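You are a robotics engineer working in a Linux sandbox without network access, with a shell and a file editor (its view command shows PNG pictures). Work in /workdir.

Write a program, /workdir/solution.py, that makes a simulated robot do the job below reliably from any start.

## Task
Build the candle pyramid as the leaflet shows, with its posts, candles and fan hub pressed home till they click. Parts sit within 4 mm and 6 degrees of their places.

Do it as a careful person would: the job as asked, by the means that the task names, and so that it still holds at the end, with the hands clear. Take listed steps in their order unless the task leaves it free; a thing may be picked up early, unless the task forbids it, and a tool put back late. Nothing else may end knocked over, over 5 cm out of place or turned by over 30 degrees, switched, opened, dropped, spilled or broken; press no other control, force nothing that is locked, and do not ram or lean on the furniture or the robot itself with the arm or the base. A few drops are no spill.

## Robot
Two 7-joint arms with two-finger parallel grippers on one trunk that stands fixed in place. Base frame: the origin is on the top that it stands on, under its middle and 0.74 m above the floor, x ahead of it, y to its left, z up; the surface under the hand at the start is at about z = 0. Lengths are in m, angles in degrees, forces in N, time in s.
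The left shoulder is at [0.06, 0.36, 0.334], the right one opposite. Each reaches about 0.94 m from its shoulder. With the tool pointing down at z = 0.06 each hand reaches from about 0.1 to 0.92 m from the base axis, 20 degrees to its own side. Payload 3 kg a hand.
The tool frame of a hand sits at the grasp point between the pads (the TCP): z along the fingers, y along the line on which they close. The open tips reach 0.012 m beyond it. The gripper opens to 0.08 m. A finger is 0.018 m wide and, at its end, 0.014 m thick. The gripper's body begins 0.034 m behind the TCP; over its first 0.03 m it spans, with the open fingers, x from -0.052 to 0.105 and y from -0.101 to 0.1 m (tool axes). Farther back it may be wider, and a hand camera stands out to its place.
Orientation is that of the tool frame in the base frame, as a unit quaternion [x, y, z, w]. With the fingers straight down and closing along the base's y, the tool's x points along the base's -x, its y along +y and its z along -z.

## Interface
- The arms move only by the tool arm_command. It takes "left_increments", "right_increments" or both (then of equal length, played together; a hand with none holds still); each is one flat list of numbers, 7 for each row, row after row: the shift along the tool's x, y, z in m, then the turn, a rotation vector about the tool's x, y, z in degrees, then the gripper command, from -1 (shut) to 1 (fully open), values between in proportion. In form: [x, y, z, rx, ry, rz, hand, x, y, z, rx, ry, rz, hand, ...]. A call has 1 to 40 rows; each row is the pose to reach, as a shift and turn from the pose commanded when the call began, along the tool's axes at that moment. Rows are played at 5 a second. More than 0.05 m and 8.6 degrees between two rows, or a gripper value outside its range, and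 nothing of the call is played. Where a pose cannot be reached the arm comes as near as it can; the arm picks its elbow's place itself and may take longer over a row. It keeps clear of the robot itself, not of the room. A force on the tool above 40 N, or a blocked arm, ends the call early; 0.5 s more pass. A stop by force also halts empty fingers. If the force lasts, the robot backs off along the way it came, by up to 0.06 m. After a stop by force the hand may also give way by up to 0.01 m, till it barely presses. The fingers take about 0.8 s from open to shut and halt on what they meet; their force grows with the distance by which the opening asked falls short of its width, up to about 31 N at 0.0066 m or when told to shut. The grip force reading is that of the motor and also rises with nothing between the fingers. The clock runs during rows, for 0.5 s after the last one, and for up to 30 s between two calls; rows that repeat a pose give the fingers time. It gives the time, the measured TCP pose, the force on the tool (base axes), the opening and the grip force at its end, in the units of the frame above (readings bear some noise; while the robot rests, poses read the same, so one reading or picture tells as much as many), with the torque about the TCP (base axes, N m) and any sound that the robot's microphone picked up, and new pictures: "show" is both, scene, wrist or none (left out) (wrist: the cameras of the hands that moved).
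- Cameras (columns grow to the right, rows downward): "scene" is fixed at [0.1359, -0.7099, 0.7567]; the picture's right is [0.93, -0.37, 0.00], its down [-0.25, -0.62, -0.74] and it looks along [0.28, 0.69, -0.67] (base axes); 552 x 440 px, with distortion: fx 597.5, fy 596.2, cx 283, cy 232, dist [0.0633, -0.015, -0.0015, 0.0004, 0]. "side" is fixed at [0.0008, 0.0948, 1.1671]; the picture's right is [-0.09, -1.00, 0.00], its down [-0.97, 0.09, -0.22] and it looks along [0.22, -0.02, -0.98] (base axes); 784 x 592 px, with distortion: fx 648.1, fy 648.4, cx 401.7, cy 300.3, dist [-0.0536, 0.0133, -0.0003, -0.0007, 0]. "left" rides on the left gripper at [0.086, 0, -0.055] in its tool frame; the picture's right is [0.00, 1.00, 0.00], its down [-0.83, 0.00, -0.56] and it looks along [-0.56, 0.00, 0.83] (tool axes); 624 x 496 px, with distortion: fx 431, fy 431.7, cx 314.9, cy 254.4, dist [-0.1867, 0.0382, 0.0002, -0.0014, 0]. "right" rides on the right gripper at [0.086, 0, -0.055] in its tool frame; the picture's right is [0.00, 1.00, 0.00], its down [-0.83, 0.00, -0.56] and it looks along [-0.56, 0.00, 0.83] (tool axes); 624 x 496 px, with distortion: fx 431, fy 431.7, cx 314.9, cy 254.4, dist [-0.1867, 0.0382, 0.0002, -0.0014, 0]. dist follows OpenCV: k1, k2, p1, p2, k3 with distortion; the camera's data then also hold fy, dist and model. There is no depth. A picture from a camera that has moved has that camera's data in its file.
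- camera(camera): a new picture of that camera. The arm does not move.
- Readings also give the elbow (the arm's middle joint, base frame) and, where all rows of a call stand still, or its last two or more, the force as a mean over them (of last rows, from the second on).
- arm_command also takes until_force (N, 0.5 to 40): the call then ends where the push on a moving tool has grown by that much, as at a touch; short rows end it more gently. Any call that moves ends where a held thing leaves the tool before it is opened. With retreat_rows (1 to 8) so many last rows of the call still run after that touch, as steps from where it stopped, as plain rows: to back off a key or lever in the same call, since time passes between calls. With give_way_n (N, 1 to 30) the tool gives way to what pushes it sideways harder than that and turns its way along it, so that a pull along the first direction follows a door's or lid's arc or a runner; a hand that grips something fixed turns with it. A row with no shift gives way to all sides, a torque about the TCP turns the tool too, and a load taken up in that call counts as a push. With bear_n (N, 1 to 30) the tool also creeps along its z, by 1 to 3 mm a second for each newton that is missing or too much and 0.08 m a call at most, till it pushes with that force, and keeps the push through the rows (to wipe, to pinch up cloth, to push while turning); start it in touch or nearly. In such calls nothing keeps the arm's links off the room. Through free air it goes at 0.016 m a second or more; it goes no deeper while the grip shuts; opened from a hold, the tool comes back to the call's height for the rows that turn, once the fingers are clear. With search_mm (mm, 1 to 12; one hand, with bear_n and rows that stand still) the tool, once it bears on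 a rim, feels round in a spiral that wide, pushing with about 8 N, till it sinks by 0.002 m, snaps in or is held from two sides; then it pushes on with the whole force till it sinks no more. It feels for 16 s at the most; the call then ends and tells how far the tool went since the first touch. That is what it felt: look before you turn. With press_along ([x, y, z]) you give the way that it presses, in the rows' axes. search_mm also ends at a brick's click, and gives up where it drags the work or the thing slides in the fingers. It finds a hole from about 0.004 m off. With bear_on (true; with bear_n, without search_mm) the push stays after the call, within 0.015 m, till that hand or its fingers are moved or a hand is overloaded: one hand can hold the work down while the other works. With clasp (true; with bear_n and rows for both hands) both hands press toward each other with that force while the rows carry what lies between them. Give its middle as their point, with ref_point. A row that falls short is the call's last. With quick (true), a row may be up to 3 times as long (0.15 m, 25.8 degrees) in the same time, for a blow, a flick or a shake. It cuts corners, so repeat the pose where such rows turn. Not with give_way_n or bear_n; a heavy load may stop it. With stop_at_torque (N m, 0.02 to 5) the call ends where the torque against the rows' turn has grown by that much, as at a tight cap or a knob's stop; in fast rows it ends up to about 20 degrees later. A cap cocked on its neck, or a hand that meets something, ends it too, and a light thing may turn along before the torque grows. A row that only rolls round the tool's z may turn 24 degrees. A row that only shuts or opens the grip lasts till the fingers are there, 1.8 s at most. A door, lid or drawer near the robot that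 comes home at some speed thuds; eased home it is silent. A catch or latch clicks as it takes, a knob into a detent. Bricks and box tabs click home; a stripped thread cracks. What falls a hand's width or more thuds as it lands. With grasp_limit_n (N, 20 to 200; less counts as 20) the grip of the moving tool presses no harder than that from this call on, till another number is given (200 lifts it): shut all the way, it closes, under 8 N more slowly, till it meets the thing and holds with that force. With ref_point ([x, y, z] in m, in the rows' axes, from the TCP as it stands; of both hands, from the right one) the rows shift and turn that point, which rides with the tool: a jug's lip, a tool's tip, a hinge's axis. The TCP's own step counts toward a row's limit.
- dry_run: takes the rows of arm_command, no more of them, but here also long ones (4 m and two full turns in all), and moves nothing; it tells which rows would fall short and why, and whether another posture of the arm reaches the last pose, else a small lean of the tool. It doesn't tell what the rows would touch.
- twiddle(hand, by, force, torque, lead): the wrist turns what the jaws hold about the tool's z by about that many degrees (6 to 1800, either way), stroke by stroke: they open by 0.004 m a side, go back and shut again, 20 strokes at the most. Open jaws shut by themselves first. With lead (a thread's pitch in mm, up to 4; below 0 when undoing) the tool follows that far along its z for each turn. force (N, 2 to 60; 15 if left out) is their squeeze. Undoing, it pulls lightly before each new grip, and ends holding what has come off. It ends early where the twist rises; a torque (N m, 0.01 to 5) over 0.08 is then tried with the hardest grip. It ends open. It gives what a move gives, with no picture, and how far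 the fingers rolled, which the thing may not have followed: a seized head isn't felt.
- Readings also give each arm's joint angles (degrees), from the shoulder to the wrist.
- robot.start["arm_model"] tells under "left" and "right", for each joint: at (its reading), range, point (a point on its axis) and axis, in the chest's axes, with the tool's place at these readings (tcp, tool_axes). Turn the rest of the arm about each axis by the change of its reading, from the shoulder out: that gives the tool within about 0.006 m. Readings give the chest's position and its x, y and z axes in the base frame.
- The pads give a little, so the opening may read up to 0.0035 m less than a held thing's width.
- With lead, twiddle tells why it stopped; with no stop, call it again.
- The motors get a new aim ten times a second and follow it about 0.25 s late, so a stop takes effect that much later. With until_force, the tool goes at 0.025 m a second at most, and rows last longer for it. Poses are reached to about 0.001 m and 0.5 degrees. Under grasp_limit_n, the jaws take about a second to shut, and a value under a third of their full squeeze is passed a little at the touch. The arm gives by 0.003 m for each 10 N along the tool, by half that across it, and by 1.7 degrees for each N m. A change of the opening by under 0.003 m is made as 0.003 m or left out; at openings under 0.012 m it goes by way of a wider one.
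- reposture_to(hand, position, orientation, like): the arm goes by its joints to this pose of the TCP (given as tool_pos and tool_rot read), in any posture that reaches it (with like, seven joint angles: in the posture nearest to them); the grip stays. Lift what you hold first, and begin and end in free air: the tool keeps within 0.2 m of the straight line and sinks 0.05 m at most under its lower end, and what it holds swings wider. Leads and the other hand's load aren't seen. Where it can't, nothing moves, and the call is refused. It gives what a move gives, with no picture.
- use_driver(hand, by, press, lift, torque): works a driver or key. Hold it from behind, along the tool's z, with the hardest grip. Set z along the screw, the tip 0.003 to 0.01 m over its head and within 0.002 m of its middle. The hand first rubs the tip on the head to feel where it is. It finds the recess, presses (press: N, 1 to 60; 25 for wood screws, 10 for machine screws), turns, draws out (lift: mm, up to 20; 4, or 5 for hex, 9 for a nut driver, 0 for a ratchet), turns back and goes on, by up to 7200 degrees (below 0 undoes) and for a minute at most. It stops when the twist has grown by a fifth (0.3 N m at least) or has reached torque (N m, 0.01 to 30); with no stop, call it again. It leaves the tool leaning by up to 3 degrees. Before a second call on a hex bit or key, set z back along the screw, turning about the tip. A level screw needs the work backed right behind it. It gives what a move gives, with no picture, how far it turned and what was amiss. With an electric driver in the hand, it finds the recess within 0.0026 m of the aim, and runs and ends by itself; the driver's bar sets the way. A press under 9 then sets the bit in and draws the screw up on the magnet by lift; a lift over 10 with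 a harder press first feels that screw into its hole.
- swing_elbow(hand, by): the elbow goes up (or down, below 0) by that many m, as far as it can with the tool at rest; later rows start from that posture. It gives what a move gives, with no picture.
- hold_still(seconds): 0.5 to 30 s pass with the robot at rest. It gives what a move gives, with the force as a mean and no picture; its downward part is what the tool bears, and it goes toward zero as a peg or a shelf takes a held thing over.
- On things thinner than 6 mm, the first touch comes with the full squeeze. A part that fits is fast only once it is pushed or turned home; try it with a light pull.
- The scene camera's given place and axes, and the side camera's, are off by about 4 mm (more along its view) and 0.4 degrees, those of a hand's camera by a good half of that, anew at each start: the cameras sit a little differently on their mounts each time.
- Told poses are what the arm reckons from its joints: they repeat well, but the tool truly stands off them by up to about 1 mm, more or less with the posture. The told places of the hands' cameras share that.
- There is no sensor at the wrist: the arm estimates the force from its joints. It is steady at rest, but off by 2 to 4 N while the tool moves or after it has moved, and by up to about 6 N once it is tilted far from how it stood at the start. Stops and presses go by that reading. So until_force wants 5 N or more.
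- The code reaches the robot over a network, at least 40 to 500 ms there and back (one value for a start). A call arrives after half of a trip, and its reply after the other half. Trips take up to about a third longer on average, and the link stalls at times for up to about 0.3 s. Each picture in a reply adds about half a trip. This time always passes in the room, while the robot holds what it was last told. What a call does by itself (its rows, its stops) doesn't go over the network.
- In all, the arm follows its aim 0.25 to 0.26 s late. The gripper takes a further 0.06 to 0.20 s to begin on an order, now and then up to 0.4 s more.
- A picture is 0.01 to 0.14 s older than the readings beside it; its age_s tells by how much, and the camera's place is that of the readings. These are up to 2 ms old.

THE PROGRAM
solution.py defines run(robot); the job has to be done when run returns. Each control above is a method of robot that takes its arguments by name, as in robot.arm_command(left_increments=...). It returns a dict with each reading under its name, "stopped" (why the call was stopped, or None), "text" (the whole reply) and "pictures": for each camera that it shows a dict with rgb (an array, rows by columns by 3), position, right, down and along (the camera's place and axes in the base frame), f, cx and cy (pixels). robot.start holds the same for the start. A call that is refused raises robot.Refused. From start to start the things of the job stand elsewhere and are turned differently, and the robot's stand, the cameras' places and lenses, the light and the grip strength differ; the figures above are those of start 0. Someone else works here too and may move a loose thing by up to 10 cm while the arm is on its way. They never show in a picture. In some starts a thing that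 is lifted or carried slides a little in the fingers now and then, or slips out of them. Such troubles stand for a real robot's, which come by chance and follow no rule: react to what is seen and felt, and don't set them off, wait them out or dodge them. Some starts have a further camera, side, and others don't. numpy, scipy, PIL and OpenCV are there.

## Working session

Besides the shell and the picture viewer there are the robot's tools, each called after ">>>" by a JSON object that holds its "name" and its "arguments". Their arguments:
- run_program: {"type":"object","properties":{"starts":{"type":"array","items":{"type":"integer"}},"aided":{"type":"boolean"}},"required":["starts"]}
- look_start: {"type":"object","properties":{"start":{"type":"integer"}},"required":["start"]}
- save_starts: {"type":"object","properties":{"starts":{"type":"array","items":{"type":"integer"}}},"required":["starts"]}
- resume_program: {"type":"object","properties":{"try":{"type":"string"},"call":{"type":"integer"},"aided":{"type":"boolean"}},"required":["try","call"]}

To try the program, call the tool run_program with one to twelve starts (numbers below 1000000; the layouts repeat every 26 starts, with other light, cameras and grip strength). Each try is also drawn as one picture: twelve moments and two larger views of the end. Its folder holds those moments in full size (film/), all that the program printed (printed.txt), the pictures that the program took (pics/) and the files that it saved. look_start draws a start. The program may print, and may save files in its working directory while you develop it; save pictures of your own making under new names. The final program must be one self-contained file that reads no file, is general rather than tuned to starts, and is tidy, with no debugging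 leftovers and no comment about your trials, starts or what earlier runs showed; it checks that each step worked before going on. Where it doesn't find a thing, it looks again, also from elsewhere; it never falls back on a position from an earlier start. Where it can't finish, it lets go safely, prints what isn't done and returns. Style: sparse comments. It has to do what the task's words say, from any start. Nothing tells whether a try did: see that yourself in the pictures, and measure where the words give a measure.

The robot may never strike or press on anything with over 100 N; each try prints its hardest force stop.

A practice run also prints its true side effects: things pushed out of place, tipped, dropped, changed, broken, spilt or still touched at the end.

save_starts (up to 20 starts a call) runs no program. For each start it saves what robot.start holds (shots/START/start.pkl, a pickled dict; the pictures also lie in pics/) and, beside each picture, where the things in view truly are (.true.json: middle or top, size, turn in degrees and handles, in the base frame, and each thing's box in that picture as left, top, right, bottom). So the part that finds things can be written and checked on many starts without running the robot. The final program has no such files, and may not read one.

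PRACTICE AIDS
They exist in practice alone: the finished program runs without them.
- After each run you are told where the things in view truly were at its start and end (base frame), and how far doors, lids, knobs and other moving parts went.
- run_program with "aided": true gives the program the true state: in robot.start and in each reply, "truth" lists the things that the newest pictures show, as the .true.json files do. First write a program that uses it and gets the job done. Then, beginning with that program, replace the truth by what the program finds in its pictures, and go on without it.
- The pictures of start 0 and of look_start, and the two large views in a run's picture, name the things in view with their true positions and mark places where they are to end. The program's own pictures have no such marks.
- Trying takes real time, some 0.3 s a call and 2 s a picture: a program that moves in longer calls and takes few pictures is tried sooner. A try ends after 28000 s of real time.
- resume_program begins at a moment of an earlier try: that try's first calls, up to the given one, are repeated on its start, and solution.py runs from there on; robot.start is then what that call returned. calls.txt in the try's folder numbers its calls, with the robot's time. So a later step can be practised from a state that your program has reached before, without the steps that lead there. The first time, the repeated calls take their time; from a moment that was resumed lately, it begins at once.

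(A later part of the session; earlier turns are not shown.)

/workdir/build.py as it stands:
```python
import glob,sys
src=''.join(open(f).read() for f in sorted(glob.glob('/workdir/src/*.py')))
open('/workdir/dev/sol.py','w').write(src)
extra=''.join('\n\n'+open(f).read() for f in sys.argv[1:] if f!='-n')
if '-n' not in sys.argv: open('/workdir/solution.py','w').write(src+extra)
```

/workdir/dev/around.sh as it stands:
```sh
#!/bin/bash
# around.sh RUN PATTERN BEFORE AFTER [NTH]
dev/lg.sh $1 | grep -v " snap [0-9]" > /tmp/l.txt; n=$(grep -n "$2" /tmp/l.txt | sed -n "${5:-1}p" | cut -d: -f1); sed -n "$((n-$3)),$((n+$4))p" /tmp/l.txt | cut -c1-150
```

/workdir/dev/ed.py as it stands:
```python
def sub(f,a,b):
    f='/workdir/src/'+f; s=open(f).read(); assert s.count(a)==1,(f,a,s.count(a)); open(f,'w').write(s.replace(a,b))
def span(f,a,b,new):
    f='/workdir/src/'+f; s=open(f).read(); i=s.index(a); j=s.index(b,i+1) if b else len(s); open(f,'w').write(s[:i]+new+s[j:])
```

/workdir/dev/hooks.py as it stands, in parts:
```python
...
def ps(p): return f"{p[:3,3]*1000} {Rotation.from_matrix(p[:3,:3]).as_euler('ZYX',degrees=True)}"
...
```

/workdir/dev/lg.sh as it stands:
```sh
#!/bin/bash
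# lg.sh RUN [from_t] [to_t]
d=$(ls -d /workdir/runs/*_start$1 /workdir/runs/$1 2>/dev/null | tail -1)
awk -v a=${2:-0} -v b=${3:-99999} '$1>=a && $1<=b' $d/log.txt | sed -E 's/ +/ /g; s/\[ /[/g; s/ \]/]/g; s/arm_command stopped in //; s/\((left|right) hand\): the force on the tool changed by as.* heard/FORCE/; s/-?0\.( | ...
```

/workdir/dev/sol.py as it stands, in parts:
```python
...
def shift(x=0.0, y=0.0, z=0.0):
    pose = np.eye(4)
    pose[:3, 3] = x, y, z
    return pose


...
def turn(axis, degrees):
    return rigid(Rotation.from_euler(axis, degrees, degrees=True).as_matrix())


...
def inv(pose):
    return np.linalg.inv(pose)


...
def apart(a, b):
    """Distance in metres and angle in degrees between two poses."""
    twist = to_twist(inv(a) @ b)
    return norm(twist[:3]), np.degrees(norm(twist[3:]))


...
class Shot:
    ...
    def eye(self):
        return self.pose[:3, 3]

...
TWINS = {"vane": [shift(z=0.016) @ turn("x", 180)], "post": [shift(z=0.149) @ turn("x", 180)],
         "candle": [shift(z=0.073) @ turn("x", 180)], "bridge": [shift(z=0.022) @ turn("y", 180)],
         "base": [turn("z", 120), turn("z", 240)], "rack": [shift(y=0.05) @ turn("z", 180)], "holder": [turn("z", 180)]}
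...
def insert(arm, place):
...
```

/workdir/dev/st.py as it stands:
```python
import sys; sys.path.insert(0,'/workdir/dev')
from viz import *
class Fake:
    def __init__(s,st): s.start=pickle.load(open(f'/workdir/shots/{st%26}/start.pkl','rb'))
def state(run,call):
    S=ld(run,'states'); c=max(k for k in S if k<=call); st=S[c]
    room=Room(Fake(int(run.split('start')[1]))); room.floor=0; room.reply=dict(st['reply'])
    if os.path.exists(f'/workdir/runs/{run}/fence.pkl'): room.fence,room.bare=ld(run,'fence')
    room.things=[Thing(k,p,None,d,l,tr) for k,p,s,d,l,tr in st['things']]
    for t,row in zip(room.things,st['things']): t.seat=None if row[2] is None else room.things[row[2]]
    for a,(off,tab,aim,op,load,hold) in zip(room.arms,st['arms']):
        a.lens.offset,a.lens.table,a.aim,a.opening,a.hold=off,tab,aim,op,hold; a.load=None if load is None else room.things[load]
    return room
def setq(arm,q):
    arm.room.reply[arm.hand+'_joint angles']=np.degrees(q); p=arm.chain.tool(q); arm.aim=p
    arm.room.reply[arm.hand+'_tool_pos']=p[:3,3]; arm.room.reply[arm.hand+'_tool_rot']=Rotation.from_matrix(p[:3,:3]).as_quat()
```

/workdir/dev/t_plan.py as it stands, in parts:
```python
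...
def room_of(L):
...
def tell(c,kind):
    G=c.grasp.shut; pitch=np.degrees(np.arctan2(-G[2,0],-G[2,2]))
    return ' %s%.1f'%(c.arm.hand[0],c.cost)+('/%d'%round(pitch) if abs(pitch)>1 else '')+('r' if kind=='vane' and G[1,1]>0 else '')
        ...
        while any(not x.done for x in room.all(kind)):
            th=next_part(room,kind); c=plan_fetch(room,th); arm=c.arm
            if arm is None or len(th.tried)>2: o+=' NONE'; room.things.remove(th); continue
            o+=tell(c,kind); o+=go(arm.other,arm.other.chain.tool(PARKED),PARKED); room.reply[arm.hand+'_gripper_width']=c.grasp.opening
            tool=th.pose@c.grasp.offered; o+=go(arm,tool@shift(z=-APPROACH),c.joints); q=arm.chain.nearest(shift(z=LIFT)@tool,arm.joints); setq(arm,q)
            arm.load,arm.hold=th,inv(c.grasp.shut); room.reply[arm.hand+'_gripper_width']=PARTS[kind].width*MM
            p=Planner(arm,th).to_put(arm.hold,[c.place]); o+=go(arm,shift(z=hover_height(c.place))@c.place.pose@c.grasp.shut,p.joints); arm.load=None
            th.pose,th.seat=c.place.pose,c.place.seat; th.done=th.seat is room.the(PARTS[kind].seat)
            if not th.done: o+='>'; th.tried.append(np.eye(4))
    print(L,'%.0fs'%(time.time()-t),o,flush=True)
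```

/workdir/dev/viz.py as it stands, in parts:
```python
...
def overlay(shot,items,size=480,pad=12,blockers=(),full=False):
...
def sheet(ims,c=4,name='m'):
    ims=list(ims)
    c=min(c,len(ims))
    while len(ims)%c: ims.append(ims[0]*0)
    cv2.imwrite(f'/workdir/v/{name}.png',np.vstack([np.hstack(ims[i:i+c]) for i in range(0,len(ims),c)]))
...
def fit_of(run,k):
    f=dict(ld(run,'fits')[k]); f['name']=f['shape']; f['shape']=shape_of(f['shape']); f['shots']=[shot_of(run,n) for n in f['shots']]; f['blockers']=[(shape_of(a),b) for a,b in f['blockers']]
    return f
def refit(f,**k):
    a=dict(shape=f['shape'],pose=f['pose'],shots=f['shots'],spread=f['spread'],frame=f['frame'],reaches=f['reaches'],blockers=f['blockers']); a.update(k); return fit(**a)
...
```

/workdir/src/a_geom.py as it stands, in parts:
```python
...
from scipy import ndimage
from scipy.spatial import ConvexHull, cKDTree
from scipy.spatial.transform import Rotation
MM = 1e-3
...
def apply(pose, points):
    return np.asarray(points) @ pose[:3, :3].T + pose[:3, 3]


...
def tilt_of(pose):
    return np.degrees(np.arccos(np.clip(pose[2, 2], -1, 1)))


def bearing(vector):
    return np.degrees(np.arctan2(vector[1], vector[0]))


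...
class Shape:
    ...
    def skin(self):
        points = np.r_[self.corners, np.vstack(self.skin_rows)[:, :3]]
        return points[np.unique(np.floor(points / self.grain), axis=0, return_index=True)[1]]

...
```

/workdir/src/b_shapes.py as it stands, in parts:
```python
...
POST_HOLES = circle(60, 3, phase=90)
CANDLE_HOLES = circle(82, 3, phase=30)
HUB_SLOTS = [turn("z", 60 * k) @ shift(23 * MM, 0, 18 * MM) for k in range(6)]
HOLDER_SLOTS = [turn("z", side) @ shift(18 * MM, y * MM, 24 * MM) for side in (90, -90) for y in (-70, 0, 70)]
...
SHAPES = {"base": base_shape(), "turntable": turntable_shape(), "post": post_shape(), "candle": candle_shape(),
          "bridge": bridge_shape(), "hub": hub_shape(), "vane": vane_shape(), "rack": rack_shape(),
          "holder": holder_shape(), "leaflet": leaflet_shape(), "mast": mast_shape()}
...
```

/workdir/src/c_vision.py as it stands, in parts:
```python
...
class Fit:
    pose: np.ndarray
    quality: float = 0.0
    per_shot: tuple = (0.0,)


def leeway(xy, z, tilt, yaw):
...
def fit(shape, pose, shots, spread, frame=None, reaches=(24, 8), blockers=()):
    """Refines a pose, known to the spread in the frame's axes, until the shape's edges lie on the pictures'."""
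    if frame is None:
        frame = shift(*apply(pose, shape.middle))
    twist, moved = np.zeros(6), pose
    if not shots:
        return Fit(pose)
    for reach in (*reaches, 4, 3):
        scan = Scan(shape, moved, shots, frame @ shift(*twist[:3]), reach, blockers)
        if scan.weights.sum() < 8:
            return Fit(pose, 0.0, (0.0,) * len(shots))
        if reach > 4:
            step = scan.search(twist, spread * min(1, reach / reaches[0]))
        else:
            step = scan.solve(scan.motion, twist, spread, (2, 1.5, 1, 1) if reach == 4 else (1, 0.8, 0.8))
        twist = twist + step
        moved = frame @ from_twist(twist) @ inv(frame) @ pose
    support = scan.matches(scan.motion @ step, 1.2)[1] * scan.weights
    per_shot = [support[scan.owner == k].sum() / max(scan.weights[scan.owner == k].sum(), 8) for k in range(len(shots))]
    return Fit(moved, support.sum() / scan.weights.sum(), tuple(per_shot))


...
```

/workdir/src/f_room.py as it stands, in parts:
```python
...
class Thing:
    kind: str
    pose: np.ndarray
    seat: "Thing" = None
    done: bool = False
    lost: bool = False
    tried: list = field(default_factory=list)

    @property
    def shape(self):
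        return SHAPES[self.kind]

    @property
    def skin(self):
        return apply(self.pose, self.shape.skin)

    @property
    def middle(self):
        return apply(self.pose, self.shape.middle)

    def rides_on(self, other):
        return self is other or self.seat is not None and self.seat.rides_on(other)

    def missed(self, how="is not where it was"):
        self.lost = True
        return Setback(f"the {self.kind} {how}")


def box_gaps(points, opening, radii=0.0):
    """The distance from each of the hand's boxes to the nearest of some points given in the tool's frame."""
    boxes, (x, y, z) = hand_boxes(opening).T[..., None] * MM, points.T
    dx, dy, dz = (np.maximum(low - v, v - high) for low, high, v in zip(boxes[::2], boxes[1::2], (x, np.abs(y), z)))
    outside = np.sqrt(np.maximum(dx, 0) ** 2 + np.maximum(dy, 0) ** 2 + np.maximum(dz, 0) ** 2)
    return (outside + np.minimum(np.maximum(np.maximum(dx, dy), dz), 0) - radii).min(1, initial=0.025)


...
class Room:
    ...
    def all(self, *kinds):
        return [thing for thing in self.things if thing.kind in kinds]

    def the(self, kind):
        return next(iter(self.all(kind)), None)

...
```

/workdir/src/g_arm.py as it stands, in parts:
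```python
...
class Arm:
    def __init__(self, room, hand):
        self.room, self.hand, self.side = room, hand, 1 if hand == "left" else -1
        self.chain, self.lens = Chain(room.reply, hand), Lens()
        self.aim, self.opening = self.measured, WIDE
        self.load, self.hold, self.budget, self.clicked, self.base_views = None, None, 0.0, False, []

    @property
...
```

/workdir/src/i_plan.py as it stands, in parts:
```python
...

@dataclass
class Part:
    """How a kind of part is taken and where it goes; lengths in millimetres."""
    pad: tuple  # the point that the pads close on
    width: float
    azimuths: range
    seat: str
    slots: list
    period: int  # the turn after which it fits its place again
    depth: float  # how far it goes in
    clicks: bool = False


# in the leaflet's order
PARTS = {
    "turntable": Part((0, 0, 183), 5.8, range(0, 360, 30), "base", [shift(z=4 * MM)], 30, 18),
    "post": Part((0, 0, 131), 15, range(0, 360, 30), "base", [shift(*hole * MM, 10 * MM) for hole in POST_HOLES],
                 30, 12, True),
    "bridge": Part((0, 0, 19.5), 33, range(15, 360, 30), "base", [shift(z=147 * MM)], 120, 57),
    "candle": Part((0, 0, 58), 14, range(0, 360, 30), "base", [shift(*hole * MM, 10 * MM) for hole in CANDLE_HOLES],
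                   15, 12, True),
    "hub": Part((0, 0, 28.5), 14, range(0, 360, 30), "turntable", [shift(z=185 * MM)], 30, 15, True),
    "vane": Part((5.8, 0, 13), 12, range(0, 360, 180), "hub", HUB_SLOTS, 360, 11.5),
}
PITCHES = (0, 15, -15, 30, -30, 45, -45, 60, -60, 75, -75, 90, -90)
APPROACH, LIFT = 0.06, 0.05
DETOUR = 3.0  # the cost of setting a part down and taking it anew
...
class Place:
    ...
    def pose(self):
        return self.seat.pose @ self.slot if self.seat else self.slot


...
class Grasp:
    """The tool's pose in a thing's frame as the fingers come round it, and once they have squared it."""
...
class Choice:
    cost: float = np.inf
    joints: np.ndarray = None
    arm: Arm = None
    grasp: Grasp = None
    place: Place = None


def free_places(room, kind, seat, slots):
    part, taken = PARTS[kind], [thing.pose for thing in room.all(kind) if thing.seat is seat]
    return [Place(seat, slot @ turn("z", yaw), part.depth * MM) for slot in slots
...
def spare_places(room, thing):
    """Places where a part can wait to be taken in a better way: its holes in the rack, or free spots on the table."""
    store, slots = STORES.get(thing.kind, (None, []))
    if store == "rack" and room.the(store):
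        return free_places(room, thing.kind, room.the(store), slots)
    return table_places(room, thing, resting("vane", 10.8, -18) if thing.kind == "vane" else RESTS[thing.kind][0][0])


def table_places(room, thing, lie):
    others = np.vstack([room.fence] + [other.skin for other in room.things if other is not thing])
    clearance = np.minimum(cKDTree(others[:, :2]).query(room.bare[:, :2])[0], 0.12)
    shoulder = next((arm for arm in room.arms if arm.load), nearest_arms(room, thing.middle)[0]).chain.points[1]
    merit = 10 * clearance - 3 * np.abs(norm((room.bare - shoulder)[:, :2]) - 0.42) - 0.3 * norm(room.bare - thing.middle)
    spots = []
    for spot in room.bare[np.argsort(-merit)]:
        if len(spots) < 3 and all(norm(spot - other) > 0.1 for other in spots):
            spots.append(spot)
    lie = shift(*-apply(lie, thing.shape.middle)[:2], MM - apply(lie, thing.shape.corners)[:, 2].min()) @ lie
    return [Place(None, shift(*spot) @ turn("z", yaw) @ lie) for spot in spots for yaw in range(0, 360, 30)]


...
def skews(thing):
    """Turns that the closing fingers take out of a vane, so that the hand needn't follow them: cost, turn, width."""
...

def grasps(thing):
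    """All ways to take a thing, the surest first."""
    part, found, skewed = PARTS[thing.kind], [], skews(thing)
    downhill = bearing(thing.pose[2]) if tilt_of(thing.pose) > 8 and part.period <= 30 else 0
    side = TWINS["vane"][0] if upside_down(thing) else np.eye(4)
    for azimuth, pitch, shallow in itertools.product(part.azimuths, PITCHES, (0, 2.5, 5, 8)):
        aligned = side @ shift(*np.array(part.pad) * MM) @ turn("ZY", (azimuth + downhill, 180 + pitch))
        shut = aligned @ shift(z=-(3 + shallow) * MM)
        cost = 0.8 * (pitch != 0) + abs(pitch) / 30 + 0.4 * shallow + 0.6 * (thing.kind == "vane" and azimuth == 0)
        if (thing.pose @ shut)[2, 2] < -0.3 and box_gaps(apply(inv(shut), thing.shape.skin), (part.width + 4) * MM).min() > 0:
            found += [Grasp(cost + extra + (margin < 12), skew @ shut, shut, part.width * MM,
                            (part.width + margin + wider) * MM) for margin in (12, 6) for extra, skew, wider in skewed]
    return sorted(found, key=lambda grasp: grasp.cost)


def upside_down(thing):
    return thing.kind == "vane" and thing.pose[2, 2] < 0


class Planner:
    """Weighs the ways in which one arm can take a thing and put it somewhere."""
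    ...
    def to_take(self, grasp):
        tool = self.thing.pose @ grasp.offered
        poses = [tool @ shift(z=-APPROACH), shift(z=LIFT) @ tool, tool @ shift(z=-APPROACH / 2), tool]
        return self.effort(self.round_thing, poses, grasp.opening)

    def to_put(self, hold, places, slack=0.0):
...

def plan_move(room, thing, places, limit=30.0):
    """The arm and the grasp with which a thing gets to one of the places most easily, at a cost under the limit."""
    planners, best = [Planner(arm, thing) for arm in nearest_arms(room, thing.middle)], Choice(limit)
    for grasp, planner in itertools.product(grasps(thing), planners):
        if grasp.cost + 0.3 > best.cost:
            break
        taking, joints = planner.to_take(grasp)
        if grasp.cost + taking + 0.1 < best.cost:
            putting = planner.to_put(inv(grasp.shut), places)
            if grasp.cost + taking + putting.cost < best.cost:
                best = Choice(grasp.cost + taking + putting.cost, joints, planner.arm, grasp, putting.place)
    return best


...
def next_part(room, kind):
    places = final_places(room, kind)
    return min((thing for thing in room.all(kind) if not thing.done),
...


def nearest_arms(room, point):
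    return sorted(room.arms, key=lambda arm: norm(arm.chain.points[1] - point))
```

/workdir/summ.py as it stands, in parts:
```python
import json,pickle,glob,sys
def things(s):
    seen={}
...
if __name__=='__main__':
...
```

View /workdir/v/m.png

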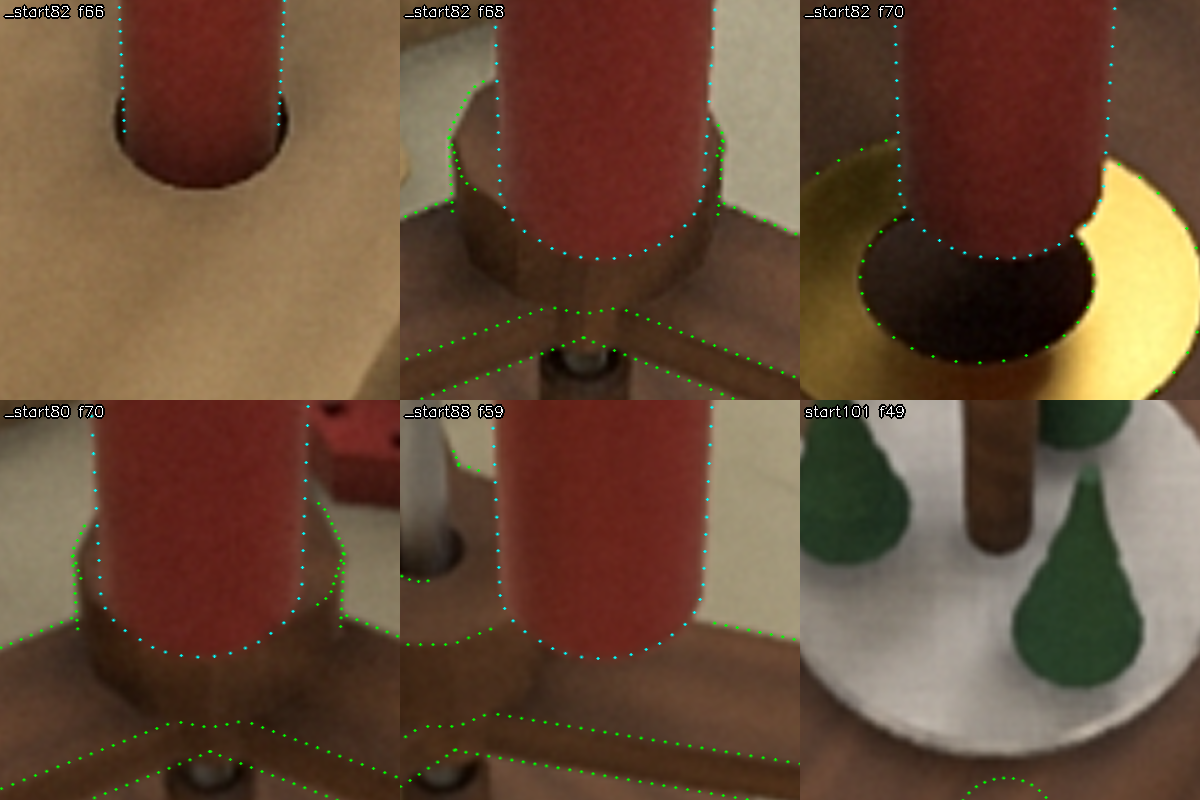

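```bash
cd /workdir/dev && cat > /tmp/sim.py <<'E'
import numpy as np
from scipy import ndimage
norm=lambda v: np.linalg.norm(v,axis=-1)
def likeliest(taps,sig=2,h=0.6):
    grid = np.stack(np.meshgrid(*[np.arange(-4.5, 4.6, 0.25)] * 2, indexing="ij"), -1)
    odds = (1 + norm(grid) ** 2 / 4) ** -2
    if taps:
        taps=np.array(taps)
        gaps = norm(grid[:, :, None] - taps[:, :2])
        misfit = taps[:, 2] - np.minimum(gaps, 2.3)
        misfit -= misfit.mean(-1, keepdims=True)
        odds *= (np.clip(gaps - 0.3, 0.1, 1) / (1 + (misfit / h) ** 2)).prod(-1)
    return grid.reshape(-1, 2)[ndimage.gaussian_filter(odds, sig).argmax()]
rng=np.random.default_rng(0)
for rim,cap in((2.3,.8),(1.5,.8)):
 for sig,h in((2,.6),(1,.6),(2,.4),(3,.6)):
  o=[]
  for e in (1,1.5,2,2.5,3):
    N=[]
    for _ in range(150):
        a=rng.uniform(0,6.3); t=e*np.array([np.cos(a),np.sin(a)]); taps=[]
        for n in range(25):
            p=likeliest(taps,sig,h)+rng.normal(size=2)*.35; r=norm(p-t)
            if r<cap: break
            taps.append([*(p+rng.normal(size=2)*.15),min(r,rim)+rng.normal()*.25])
        N.append(n+1)
    o.append('%d/%d'%(np.median(N),np.percentile(N,95)))
  print(rim,sig,h,o)
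E
python /tmp/sim.py
```

```text
2.3 2 0.6 ['2/6', '4/6', '4/7', '6/9', '8/10']
2.3 1 0.6 ['3/6', '4/6', '5/7', '6/9', '8/11']
2.3 2 0.4 ['3/5', '4/7', '4/7', '6/9', '7/11']
2.3 3 0.6 ['3/6', '3/6', '4/7', '6/8', '8/10']
1.5 2 0.6 ['3/25', '4/25', '7/25', '9/25', '12/25']
1.5 1 0.6 ['3/25', '5/25', '7/25', '9/25', '11/25']
1.5 2 0.4 ['3/25', '5/25', '12/25', '8/25', '18/25']
1.5 3 0.6 ['3/25', '4/25', '7/25', '10/25', '16/25']
```

```bash
cd /workdir/dev && python - <<'E'
s=open('/tmp/sim.py').read()
s=s.replace("misfit = taps[:, 2] - np.minimum(gaps, 2.3)","misfit = taps[:, 2] - np.minimum(gaps, 2)")
s=s.replace("odds *= (np.clip(gaps - 0.3, 0.1, 1) / (1 + (misfit / h) ** 2)).prod(-1)","odds *= ((1-np.exp(-gaps**4)) / (1 + (misfit / h) ** 2)).prod(-1)")
s=s.replace("((2,.6),(1,.6),(2,.4),(3,.6))","((2,.6),(0,.6),(1.5,.6),(0,.8))")
exec(s)
E
```

```text
2.3 2 0.6 ['3/6', '4/6', '4/7', '6/8', '8/11']
2.3 0 0.6 ['2/6', '4/6', '5/7', '6/9', '9/12']
2.3 1.5 0.6 ['3/6', '4/7', '4/7', '6/8', '8/11']
2.3 0 0.8 ['3/5', '4/6', '5/8', '7/9', '9/12']
1.5 2 0.6 ['3/19', '4/25', '6/25', '10/25', '11/25']
1.5 0 0.6 ['3/10', '5/25', '7/25', '9/25', '13/25']
1.5 1.5 0.6 ['3/20', '4/25', '7/25', '9/25', '11/25']
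1.5 0 0.8 ['3/12', '5/11', '6/19', '9/25', '13/25']
```

```bash
cd /workdir/dev && python - <<'E'
from ed import *
sub('c_vision.py','''    per_shot: tuple = (0.0,)
''','''    per_shot: tuple = (0.0,)
    evidence: float = 0.0  # grows with the length of the outline that is found
''')
sub('c_vision.py','''    return Fit(moved, support.sum() / scan.weights.sum(), tuple(per_shot))''','''    return Fit(moved, support.sum() / scan.weights.sum(), tuple(per_shot), support.sum() - 0.25 * scan.weights.sum())''')
E
cd .. && grep -n "per_shot" src/*.py | cut -c1-120; python build.py -n; cat > /tmp/a.py <<'E'
import sys; sys.path.insert(0,'/workdir/dev')
from viz import *
for run,k in [('017_start78',75),('017_start88',65),('020_start101',101),('020_start78',68),('020_start78',79),('020_start88',67),('020_start94',88),('020_start94',121),('020_start88',189)]:
    f=fit_of(run,k); pads=f['frame']; st=refit(f,pose=f['before'])
    sl=[refit(f,pose=pads@shift(z=s)@turn('y',p)@inv(pads)@f['before']) for s in (-.005,0,.005,.01) for p in (-22,-11,0,11,22)]
    for key in ('quality','evidence'):
        b=refit(f,pose=max(sl,key=lambda x:getattr(x,key)).pose)
        print(run,k,key,'stay %.2f %.0f best %.2f %.0f'%(st.quality,st.evidence,b.quality,b.evidence),np.round(apart(inv(st.pose)@pads,inv(b.pose)@pads),4))
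E
python /tmp/a.py
```

```text
src/c_vision.py:203:    per_shot: tuple = (0.0,)
src/c_vision.py:230:    per_shot = [support[scan.owner == k].sum() / max(scan.weights[scan.owner == k].sum(), 8) for k i
src/c_vision.py:231:    return Fit(moved, support.sum() / scan.weights.sum(), tuple(per_shot), support.sum() - 0.25 * sc
017_start78 75 quality stay 0.60 13 best 0.74 14 [0.   9.66]
017_start78 75 evidence stay 0.60 13 best 0.65 15 [0.   1.75]
017_start88 65 quality stay 0.65 13 best 0.76 10 [0.   8.84]
017_start88 65 evidence stay 0.65 13 best 0.66 13 [0.   0.05]
020_start101 101 quality stay 0.48 10 best 0.59 8 [ 0.  24.1]
020_start101 101 evidence stay 0.48 10 best 0.49 11 [0.   0.33]
020_start78 68 quality stay 0.59 11 best 0.71 12 [ 0.   16.23]
020_start78 68 evidence stay 0.59 11 best 0.71 12 [ 0.   16.23]
020_start78 79 quality stay 0.48 6 best 0.55 7 [0.   8.85]
020_start78 79 evidence stay 0.48 6 best 0.56 10 [ 0.   16.42]
020_start88 67 quality stay 0.63 13 best 0.77 10 [0.   9.25]
020_start88 67 evidence stay 0.63 13 best 0.66 13 [0.   0.31]
020_start94 88 quality stay 0.61 13 best 0.73 13 [0.   9.34]
020_start94 88 evidence stay 0.61 13 best 0.73 14 [0.   0.47]
020_start94 121 quality stay 0.52 10 best 0.75 14 [ 0.   10.71]
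020_start94 121 evidence stay 0.52 10 best 0.62 16 [ 0.   19.39]
020_start88 189 quality stay 0.01 -8 best 0.05 -2 [ 0.   19.86]
020_start88 189 evidence stay 0.01 -8 best 0.05 -2 [ 0.   19.86]
```

```bash
cd /workdir && cat > /tmp/a.py <<'E'
import sys; sys.path.insert(0,'/workdir/dev')
from viz import *
ims=[]
for run,k in [('020_start101',101),('020_start88',189),('020_start78',79)]:
    f=fit_of(run,k); st=refit(f,pose=f['before'])
    ims.append(overlay(f['shots'][0],[(f['shape'],st.pose),(f['shape'],f['out'])],420,30,f['blockers']))
sheet(ims)
E
python /tmp/a.py; dev/around.sh 020_start88 "f189 hold" 6 8
```

```text
 978.4 c491 f186 inspect vane [136, 137] q0.50 d [2.8 -1.3 -0.8 4.5 0.7 0.1] -> [138. -20.5 9.8] [75.4 10.4 -29.2]
 978.4 c491 take TAKE vane right cost 7.5 grasp [9.6 -4.6 18.9] [177.6 -32.7 157.9] open 33 to hub
 987.5 c495 SETBACK the right arm found no way to [0.1 0 0.1]
1003.4 c501 f187 inspect vane [138, 139] q0.61 d [-0.6 0.6 0.6 1.2 0.2 0] -> [137. -20.8 10.1] [75.3 10.5 -28.]
1003.4 c501 take TAKE vane right cost 8.2 grasp [9.6 -4.4 19.] [177.1 -32.7 158.9] open 33 to hub
1025.7 c510 f188 still_there vane [140] q0.71 d [-0.2 0.3 0.3 -0.5 -0.5 0] -> [136.5 -20.8 10.3] [75.6 10.1 -28.5]
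1032.3 c514 f189 hold vane [141] q0.05 REJECTED d [8.5 0 1.7 0 -22. 0] -> pad [0 0 8.] pitch -30.0 roll -0.0 w 6.5
1032.3 c514 put PUT vane cost 0.5 [367. 17.2 207.7] [31.8 -0.7 0.4]
1032.3 c514 SETBACK the right arm found no way to [0.4 0 0.3]
1032.3 c514 put PUT vane cost 1.2 [367. 17.2 207.7] [31.8 -0.7 0.4]
1032.3 c514 SETBACK the right arm found no way to [0.4 0 0.3]
1032.3 c514 put PUT vane cost 1.9 [367. 17.2 207.7] [31.8 -0.7 0.4]
1032.3 c514 SETBACK the right arm found no way to [0.4 0 0.3]
1032.3 c514 put PUT vane cost 2.6 [367. 17.2 207.7] [31.8 -0.7 0.4]
1032.3 c514 SETBACK the right arm found no way to [0.4 0 0.3]
```

View /workdir/v/m.png

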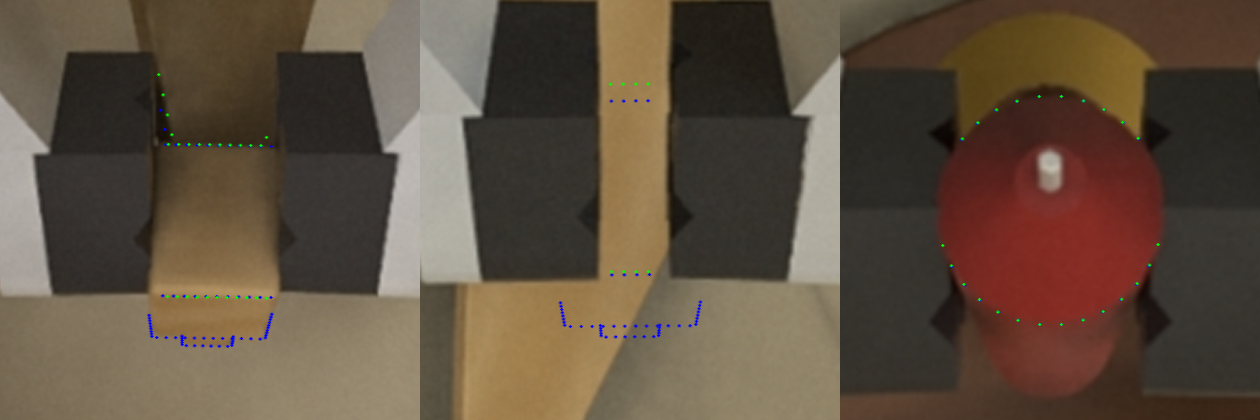

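```bash
cd /workdir/dev && python - <<'E'
from ed import *
# ---- room / arm
sub('f_room.py','''    tried: list = field(default_factory=list)
''','''    tried: list = field(default_factory=list)  # tool poses in which it has been taken or put
''')
sub('g_arm.py','''        self.load, self.hold, self.budget, self.clicked, self.base_views = None, None, 0.0, False, []
''','''        self.load, self.hold, self.anchor, self.hold_seen = None, None, None, False
        self.errand, self.clicked, self.base_views = None, False, []
''')
# ---- plan
span('i_plan.py','@dataclass\nclass Part','PITCHES','''@dataclass
class Part:
    """How a kind of part is taken and where it goes; lengths in millimetres."""
    pad: tuple  # the point that the pads close on
    slack: float  # how far short of that point they may stay
    width: float
    azimuths: range
    seat: str
    slots: list
    period: int  # the turn after which it fits its place again
    depth: float  # how far it goes in
    clicks: bool = False


# in the leaflet's order
PARTS = {
    "turntable": Part((0, 0, 183), 8, 5.8, range(0, 360, 30), "base", [shift(z=4 * MM)], 30, 18),
    "post": Part((0, 0, 131), 8, 15, range(0, 360, 30), "base", [shift(*hole * MM, 10 * MM) for hole in POST_HOLES],
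                 30, 12, True),
    "bridge": Part((0, 0, 19.5), 5, 33, range(15, 360, 30), "base", [shift(z=147 * MM)], 120, 57),
    "candle": Part((0, 0, 58), 8, 14, range(0, 360, 30), "base", [shift(*hole * MM, 10 * MM) for hole in CANDLE_HOLES],
                   15, 12, True),
    "hub": Part((0, 0, 28.5), 8, 14, range(0, 360, 30), "turntable", [shift(z=185.5 * MM)], 30, 15, True),
    "vane": Part((7.2, 0, 14), 4, 12, range(0, 360, 180), "hub", HUB_SLOTS, 360, 11.5),
}
''')
sub('i_plan.py','''    place: Place = None


def free_places''','''    place: Place = None
    places: list = ()


def free_places''')
sub('i_plan.py','''    merit = 10 * clearance - 3 * np.abs(norm((room.bare - shoulder)[:, :2]) - 0.42) - 0.3 * norm(room.bare - thing.middle)
''','''    merit = 10 * (clearance + np.minimum(norm(room.bare - room.the("base").middle), 0.3))
    merit -= 3 * np.abs(norm((room.bare - shoulder)[:, :2]) - 0.42) + 0.3 * norm(room.bare - thing.middle)
''')
span('i_plan.py','def grasps','def upside_down','''def grasps(thing):
    """All ways to take a thing, the surest first."""
    part, found, skewed = PARTS[thing.kind], [], skews(thing)
    downhill = bearing(thing.pose[2]) if tilt_of(thing.pose) > 8 and part.period <= 30 else 0
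    side = TWINS["vane"][0] if upside_down(thing) else np.eye(4)
    for azimuth, pitch, shallow in itertools.product(part.azimuths, PITCHES, range(4)):
        aligned = side @ shift(*np.array(part.pad) * MM) @ turn("ZY", (azimuth + downhill, 180 + pitch))
        shut = aligned @ shift(z=-(3 + shallow / 3 * part.slack) * MM)
        cost = 0.8 * (pitch != 0) + abs(pitch) / 30 + shallow
        if thing.kind in ("post", "candle") or thing.kind == "vane" and azimuth == 0:
            cost += 0.3 + 4 * np.exp(-((pitch - END_ON) / 25) ** 2)
        fits = box_gaps(apply(inv(shut), thing.shape.skin), (part.width + 4) * MM).min() > 0
        if fits and (thing.pose @ shut)[2, 2] < -0.3:
            found += [Grasp(cost + extra + (margin < 12), skew @ shut, shut, part.width * MM,
                            (part.width + margin + wider) * MM) for margin in (12, 6) for extra, skew, wider in skewed]
    return sorted(found, key=lambda grasp: grasp.cost)


''')
sub('i_plan.py','''APPROACH, LIFT''','''END_ON = -56  # the pitch at which the hand's camera looks down the axis of the load and can't tell how it is held
APPROACH, LIFT''')
span('i_plan.py','def plan_move','def nearest_arms','''def plan_moves(room, thing, goals, limit):
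    """For each list of places, the arm and the grasp that get a thing there most easily, at a cost under the limit."""
    planners, best = [Planner(arm, thing) for arm in nearest_arms(room, thing.middle)], [Choice(limit)] * len(goals)
    for grasp, planner in itertools.product(grasps(thing), planners):
        if all(grasp.cost + 0.3 > choice.cost or not places for choice, places in zip(best, goals)):
            break
        taking, joints = planner.to_take(grasp)
        for k, places in enumerate(goals):
            if grasp.cost + taking + 0.1 < best[k].cost:
                putting = planner.to_put(inv(grasp.shut), places)
                choice = Choice(grasp.cost + taking + putting.cost, joints, planner.arm, grasp, putting.place, places)
                best[k] = choice if choice.cost < best[k].cost else best[k]
    return best


def plan_move(room, thing, places, limit=30.0):
    return plan_moves(room, thing, [places], limit)[0]


def plan_fetch(room, thing, places):
    """The way to take a part to its places or, where that is much easier, to a place where it can be taken anew."""
    direct, before = plan_move(room, thing, places), thing.pose
    first = plan_move(room, thing, spare_places(room, thing), direct.cost - DETOUR)
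    if not first.arm or not direct.arm:
        return first if first.arm else direct
    thing.pose = first.place.pose
    second = plan_move(room, thing, places, direct.cost - DETOUR - first.cost)
    thing.pose = before
    return first if second.arm else direct


def next_pair(room, kind):
    """The part to fit next and its places, chosen so that the other parts and holes pair up well too."""
    things, part = [thing for thing in room.all(kind) if not thing.done], PARTS[kind]
    holes = [places for slot in part.slots if (places := free_places(room, kind, room.the(part.seat), [slot]))]
    holes += [[Place(thing.seat, slot, part.depth * MM)] for thing in things for slot in part.slots
              if thing.seat and thing.seat.kind == part.seat and apart(thing.seat.pose @ slot, thing.pose)[0] < 0.012]
    costs = np.array([[choice.cost + len(thing.tried) for choice in plan_moves(room, thing, holes, 6)]
                      for thing in things])
    row, column = min(zip(*linear_sum_assignment(costs ** 2)), key=costs.__getitem__)
    return things[row], holes[column]


def hemmed_in(room):
    """A loose part that would be much harder to take once the pyramid stands, or None."""
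    base, fence = room.the("base"), room.fence
    seats = {"base": base.pose, "turntable": base.pose, "hub": base.pose @ shift(z=HUB_HEIGHT)}
    pyramid = np.vstack([apply(seats[part.seat] @ turn("z", yaw) @ slot, SHAPES[kind].skin[::4])
                         for kind, part in PARTS.items() for slot in part.slots for yaw in (0, 30 * (kind == "vane"))])
    for thing in room.all("hub", "vane"):
        if not (thing.seat or thing.lost or len(thing.tried) > 1) and norm(thing.middle - base.middle) < 0.3:
            places = spare_places(room, thing)
            now = plan_move(room, thing, places, 6)
            room.fence = np.r_[fence, pyramid]
            later = plan_move(room, thing, places, max(now.cost + 1.5, 3.5))
            room.fence = fence
            if now.arm and not later.arm:
                return thing
    return None


''')
sub('a_geom.py','from scipy.spatial import','from scipy.optimize import linear_sum_assignment\nfrom scipy.spatial import')
sub('b_shapes.py','HUB_SLOTS = ','HUB_HEIGHT = 0.1895\nHUB_SLOTS = ')
s=open('t_plan.py').read()
s=s.replace("th=next_part(room,kind); c=plan_fetch(room,th); arm=c.arm","th,pl=(h,[]) if kind=='turntable' and (h:=hemmed_in(room)) else next_pair(room,kind); c=plan_fetch(room,th,pl); arm=c.arm")
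s=s.replace("o+=tell(c,kind)","o+=tell(c,th.kind)").replace("=PARTS[kind].width*MM","=PARTS[th.kind].width*MM").replace("th.tried.append(np.eye(4))","th.tried+=[np.eye(4)]*2").replace("len(th.tried)>2","len(th.tried)>5")
open('t_plan.py','w').write(s)
E
cd .. && python build.py -n && (python dev/t_plan.py 0 2 4 9 10 > /tmp/p1.txt & python dev/t_plan.py 16 18 20 23 12 > /tmp/p2.txt; wait; cat /tmp/p1.txt /tmp/p2.txt)
```

```text
0 71s  |tu r2.1/15 |po r1.3 r1.6 l3.1/-30 |br l0.3 |ca r2.1 r2.8/15 l5.6/-45 |hu l0.4 |va l0.6r r0.8r l1.8 l2.4r r2.9r l3.6/-15
2 52s  |tu l0.7 |po r1.4 r2.0 r2.2 |br l2.6/-30 |ca r1.9 r2.0 r2.5/15 |hu l0.8 |va l0.8 r1.0 r1.8r l2.2 r2.3 l2.8r
4 52s  |tu r0.1 |po r0.5 l0.7 r1.1 |br r0.3 |ca l1.2 r1.3 r3.0/15 |hu l0.6 |va l0.5r l1.3 l1.7 l2.0r l2.4 r4.1/-15
9 21s  |tu r0.1 |po r0.6 r0.6 r1.5 |br r0.1 |ca r1.2 r1.8 r2.2/15 |hu l0.1 |va l0.3 l0.4 l0.3 l0.4 r1.3 r2.2/-15
10 67s  |tu r0.6> l0.2 |po r1.2 r1.3 r2.9/-30 |br l2.8/-45 |ca r2.6/15 r4.0 r3.4/-45 |hu l1.9/15 |va r0.5 r0.5 l0.6 r2.5 r0.5 r6.7/-30r(NOWAY)
16 65s  |tu l0.9 |po r1.0 r1.3 r2.9/-30 |br l3.2/-15 |ca r2.6/15 r2.7/15 l5.7/-60 |hu l1.0 |va r0.6 r0.6 r1.1r l1.6 r2.5 l7.0/15
18 32s  |tu r0.2> l1.0r> r0.9 |po r0.6 r0.6 r1.6 |br r0.8 |ca r1.4 r1.4 r2.7 |hu r1.4/-15 |va l0.2 l0.5 r0.8 l1.4 l2.3/-15 l0.6r
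20 41s  |tu r0.3 |po r0.6 l0.7 r0.8 |br r0.7 |ca l1.9 r2.0 l2.2 |hu r0.3 |va r0.4 r0.5r l1.3 l2.8/15 r3.4 r4.5
23 75s  |tu r0.3> r0.3 |po r1.5 r1.8 r2.4/-15 |br l1.0 |ca r1.6 r2.4 r2.6/15 |hu r0.6 |va l1.3 r0.5 r2.8/-15r l2.8/-15 l2.9r r4.3
12 182s  |tu l2.2/-30 |po l2.4/-15 l2.6/-30 l5.4/-60 |br l3.0/-30 |ca l2.6/15 l3.1/-45 l10.4/-60 |hu l3.6/-45 |va l3.2/-30r l2.7/-15r l2.5r l3.4/-15 l6.4/-15 NONE
```

```bash
cd /workdir && sed -i 's/^END_ON = -56/END_ON = 56/' src/i_plan.py && python - <<'E'
import sys; sys.path.insert(0,'dev')
from ed import *
sub('i_plan.py','cost += 0.3 + 4 * np.exp(','cost += 4 * np.exp(')
sub('i_plan.py','+ abs(pitch) / 30 + shallow\n','+ abs(pitch) / 30 + shallow + 0.3 * (thing.kind == "vane" and azimuth == 0)\n')
E
python build.py -n && (python dev/t_plan.py 0 2 4 9 10 16 > /tmp/p1.txt & python dev/t_plan.py 18 20 23 12 > /tmp/p2.txt; wait; cat /tmp/p1.txt /tmp/p2.txt)
```

```text
0 73s  |tu r2.1/15 |po r0.8 r1.3 r2.7/15 |br l0.3 |ca r1.8 r2.2/15 l6.6 |hu l0.4 |va l0.6r r0.8r l1.8 l2.4r r2.9r l3.6/-15
2 53s  |tu l0.7 |po r1.1 r1.7 r1.9 |br l2.6/-30 |ca r1.6 r1.7 r2.0/15 |hu l0.8 |va l0.8 r1.0 r1.8r l2.2 r2.3 l2.8r
4 56s  |tu r0.1 |po r0.2 l0.4 r0.8 |br r0.3 |ca l0.9 r1.0 r2.4/15 |hu l0.6 |va l0.7r l0.9 l1.7 l2.0r l3.3r r4.1/-15
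9 22s  |tu r0.1 |po r0.3 r0.3 r1.2 |br r0.1 |ca r0.9 r1.5 r1.6/15 |hu l0.1 |va l0.3 l0.4 l0.3 l0.4 r1.3 r2.2/-15
10 70s  |tu r0.6> l0.2 |po r0.9 r1.0 r2.8/30 |br l2.8/-45 |ca r2.0/15 r2.7/30 r3.7 |hu l1.9/15 |va r0.6 r0.4 l0.6 r2.5 r0.5 r8.1/-30r(NOWAY)
16 68s  |tu l0.9 |po r0.7 r1.0 r2.5/30 |br l3.2/-15 |ca r2.0/15 r2.1/15 l7.0/45 |hu l1.0 |va r0.6 r0.6 r1.1r l1.6 r2.5 l7.0/15
18 30s  |tu r0.2> l1.0r> r0.9 |po r0.3 r0.3 r1.3 |br r0.8 |ca r1.1 r1.1 r2.4 |hu r1.4/-15 |va l0.2 l0.5 r0.9 l1.2 l2.4/15r l0.5r
20 41s  |tu r0.3 |po r0.3 l0.4 r0.5 |br r0.7 |ca l1.6 r1.7 l1.9 |hu r0.3 |va r0.4 r0.5r l1.3 l2.8/15 r3.4 r4.5
23 83s  |tu r0.3> r0.3 |po r1.2 r1.5 r2.1/15 |br l1.0 |ca r1.3 r2.1 r2.0/15 |hu r0.6 |va l1.3 r2.0r r0.5 l2.8/-15 l3.6r r4.3
12 222s  |tu l2.2/-30 |po l2.1 l2.6/30 l5.3/60 |br l3.0/-30 |ca l2.1/15 l3.6/30 l14.0/-60 |hu l3.6/-45 |va l2.5r l3.4/-15 l3.8/30 l2.9r l6.4/-15 NONE
```

```bash
cd /workdir && cat > dev/t_why.py <<'E'
from t_plan import *
def built(L,upto):
    room=room_of(L)
    for kind,part in PARTS.items():
        if kind==upto: return room
        for th,slot in zip(room.all(kind),part.slots): th.seat=room.the(part.seat); th.pose=th.seat.pose@slot; th.done=True
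if __name__=='__main__':
  for a in sys.argv[1:]:
    L,kind=a.split(':'); room=built(int(L),kind); part=PARTS[kind]; print('==',a,'base',ps(room.the('base').pose),'leaflet',ps(room.the('leaflet').pose))
    th=room.all(kind)[0]; G=[g for g in grasps(th)]
    for slot in part.slots:
        pl=free_places(room,kind,room.the(part.seat),[slot]); o=''
        for arm in room.arms:
            P=Planner(arm,th); c,g=min(((g.cost+P.to_put(inv(g.shut),pl).cost,g) for g in G if g.cost<6),key=lambda x:x[0]); o+=' %s %.1f (g %.1f)'%(arm.hand[0],c,g.cost)
        print('hole',pl[0].pose[:2,3],o)
    for th in room.all(kind):
        o=''
        for arm in room.arms:
            P=Planner(arm,th); best=(np.inf,0)
            for g in grasps(th):
                if g.cost<best[0]: best=min(best,(g.cost+P.to_take(g)[0],g.cost))
            o+=' %s %.1f (g %.1f)'%(arm.hand[0],*best)
        print('part',ps(th.pose),o)
E
python dev/t_why.py 0:candle 16:candle 12:candle 10:vane 16:vane
```

```text
== 0:candle base [377.4  102.8   -1.97] ypr [31.76  0.08 -0.06] leaflet [557.23 180.88  -1.96] ypr [-80.14   0.34  -0.55]
hole [0.42 0.18]  l 0.9 (g 0.0) r 1.3 (g 0.0)
hole [0.3 0.1]  l 1.8 (g 0.0) r 6.5 (g 0.0)
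hole [0.42 0.03]  l 1.9 (g 1.3) r 1.7 (g 1.3)
part [296.1  272.62   8.92] ypr [-86.89  -0.13  -0.12]  l 3.4 (g 1.8) r 0.5 (g 0.0)
part [293.39 322.55   8.81] ypr [-86.89  -0.13  -0.12]  l 2.8 (g 1.8) r 1.8 (g 1.3)
part [290.67 372.48   8.69] ypr [-86.89  -0.13  -0.12]  l 3.4 (g 1.8) r 4.7 (g 1.8)
== 16:candle base [362.59   3.41  -0.77] ypr [25.86  0.15  0.09] leaflet [532.62 181.85   1.49] ypr [-82.57  -0.36   0.2 ]
hole [0.41 0.07]  l 1.0 (g 0.0) r 1.3 (g 0.0)
hole [0.28 0.01]  l 2.1 (g 0.0) r 1.6 (g 0.0)
hole [ 0.4  -0.07]  l 1.6 (g 1.3) r 1.0 (g 0.0)
part [183.93 213.71   9.04] ypr [-105.64   -0.17   -0.24]  l 4.3 (g 2.3) r 1.7 (g 1.3)
part [210.9  310.     8.75] ypr [-105.64   -0.17   -0.24]  l 4.1 (g 2.3) r 3.1 (g 1.8)
part [197.42 261.86   8.9 ] ypr [-105.64   -0.17   -0.24]  l 5.8 (g 3.3) r 2.0 (g 1.3)
== 12:candle base [289.18 489.71  -2.99] ypr [92.35 -0.27  0.27] leaflet [582.55 507.71  -4.09] ypr [-78.32  -0.36   0.02]
hole [0.25 0.56]  l 3.2 (g 1.8) r inf (g 0.0)
hole [0.25 0.42]  l inf (g 0.0) r inf (g 0.0)
hole [0.37 0.49]  l 1.7 (g 1.3) r inf (g 0.0)
part [196.66 645.67   8.55] ypr [-93.57   0.11  -0.09]  l 1.8 (g 0.0) r inf (g 0.0)
part [202.88 745.48   8.74] ypr [-93.57   0.11  -0.09]  l 0.2 (g 0.0) r inf (g 0.0)
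part [199.77 695.58   8.65] ypr [-93.57   0.11  -0.09]  l 0.7 (g 0.0) r inf (g 0.0)
== 10:vane base [348.08   6.19  -0.7 ] ypr [31.7   0.02  0.17] leaflet [546.96 106.21   1.57] ypr [-83.54  -0.09   0.1 ]
hole [0.37 0.02]  l 0.3 (g 0.0) r 1.7 (g 0.0)
hole [0.35 0.03]  l 0.1 (g 0.0) r 1.2 (g 0.3)
hole [0.33 0.02]  l 0.1 (g 0.0) r 0.4 (g 0.0)
hole [ 0.33 -0.01]  l 0.5 (g 0.0) r 0.2 (g 0.0)
hole [ 0.35 -0.02]  l 1.2 (g 0.3) r 0.3 (g 0.0)
hole [ 0.37 -0.01]  l 0.7 (g 0.0) r 0.2 (g 0.0)
part [ 531.45 -381.94   11.75] ypr [-113.    10.8  -30. ]  l inf (g 0.0) r 0.2 (g 0.0)
part [135.39 -20.41  11.75] ypr [ 75.   10.8 -30. ]  l 5.8 (g 5.1) r 5.1 (g 4.3)
part [ 304.25 -375.96   11.75] ypr [-155.    10.8  -30. ]  l 6.7 (g 4.2) r 2.3 (g 0.0)
part [ 577.88 -246.08   11.75] ypr [146.   10.8 -30. ]  l 2.2 (g 0.0) r 0.2 (g 0.0)
part [ 347.85 -196.09   11.75] ypr [ 34.   10.8 -30. ]  l 1.3 (g 0.7) r 1.3 (g 1.0)
part [ 248.76 -226.72   14.41] ypr [-62.05   1.81 -18.52]  l 0.4 (g 0.0) r 4.2 (g 0.3)
== 16:vane base [362.59   3.41  -0.77] ypr [25.86  0.15  0.09] leaflet [532.62 181.85   1.49] ypr [-82.57  -0.36   0.2 ]
hole [0.38 0.01]  l 0.5 (g 0.3) r 0.7 (g 0.3)
hole [0.36 0.03]  l 0.1 (g 0.0) r 2.0 (g 0.3)
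hole [0.34 0.02]  l 0.1 (g 0.0) r 0.2 (g 0.0)
hole [ 0.34 -0.01]  l 0.4 (g 0.0) r 0.1 (g 0.0)
hole [ 0.36 -0.02]  l 1.6 (g 0.3) r 0.1 (g 0.0)
hole [ 0.38 -0.01]  l 1.3 (g 0.3) r 0.6 (g 0.3)
part [ 242.25 -365.43   11.75] ypr [104.   10.8 -30. ]  l 6.0 (g 4.3) r 5.8 (g 2.5)
part [ 523.62 -436.28   11.75] ypr [160.   10.8 -30. ]  l inf (g 0.0) r 0.4 (g 0.0)
part [ 293.02 -182.63   11.75] ypr [176.   10.8 -30. ]  l 1.5 (g 0.7) r 3.3 (g 3.0)
part [ 543.45 -294.37   11.75] ypr [ 91.   10.8 -30. ]  l 1.8 (g 0.0) r 0.6 (g 0.3)
part [ 370.59 -359.76   11.75] ypr [134.   10.8 -30. ]  l 2.8 (g 0.7) r 2.4 (g 0.0)
part [ 480.76 -158.71   11.75] ypr [-135.    10.8  -30. ]  l 0.9 (g 0.3) r 0.3 (g 0.0)
```

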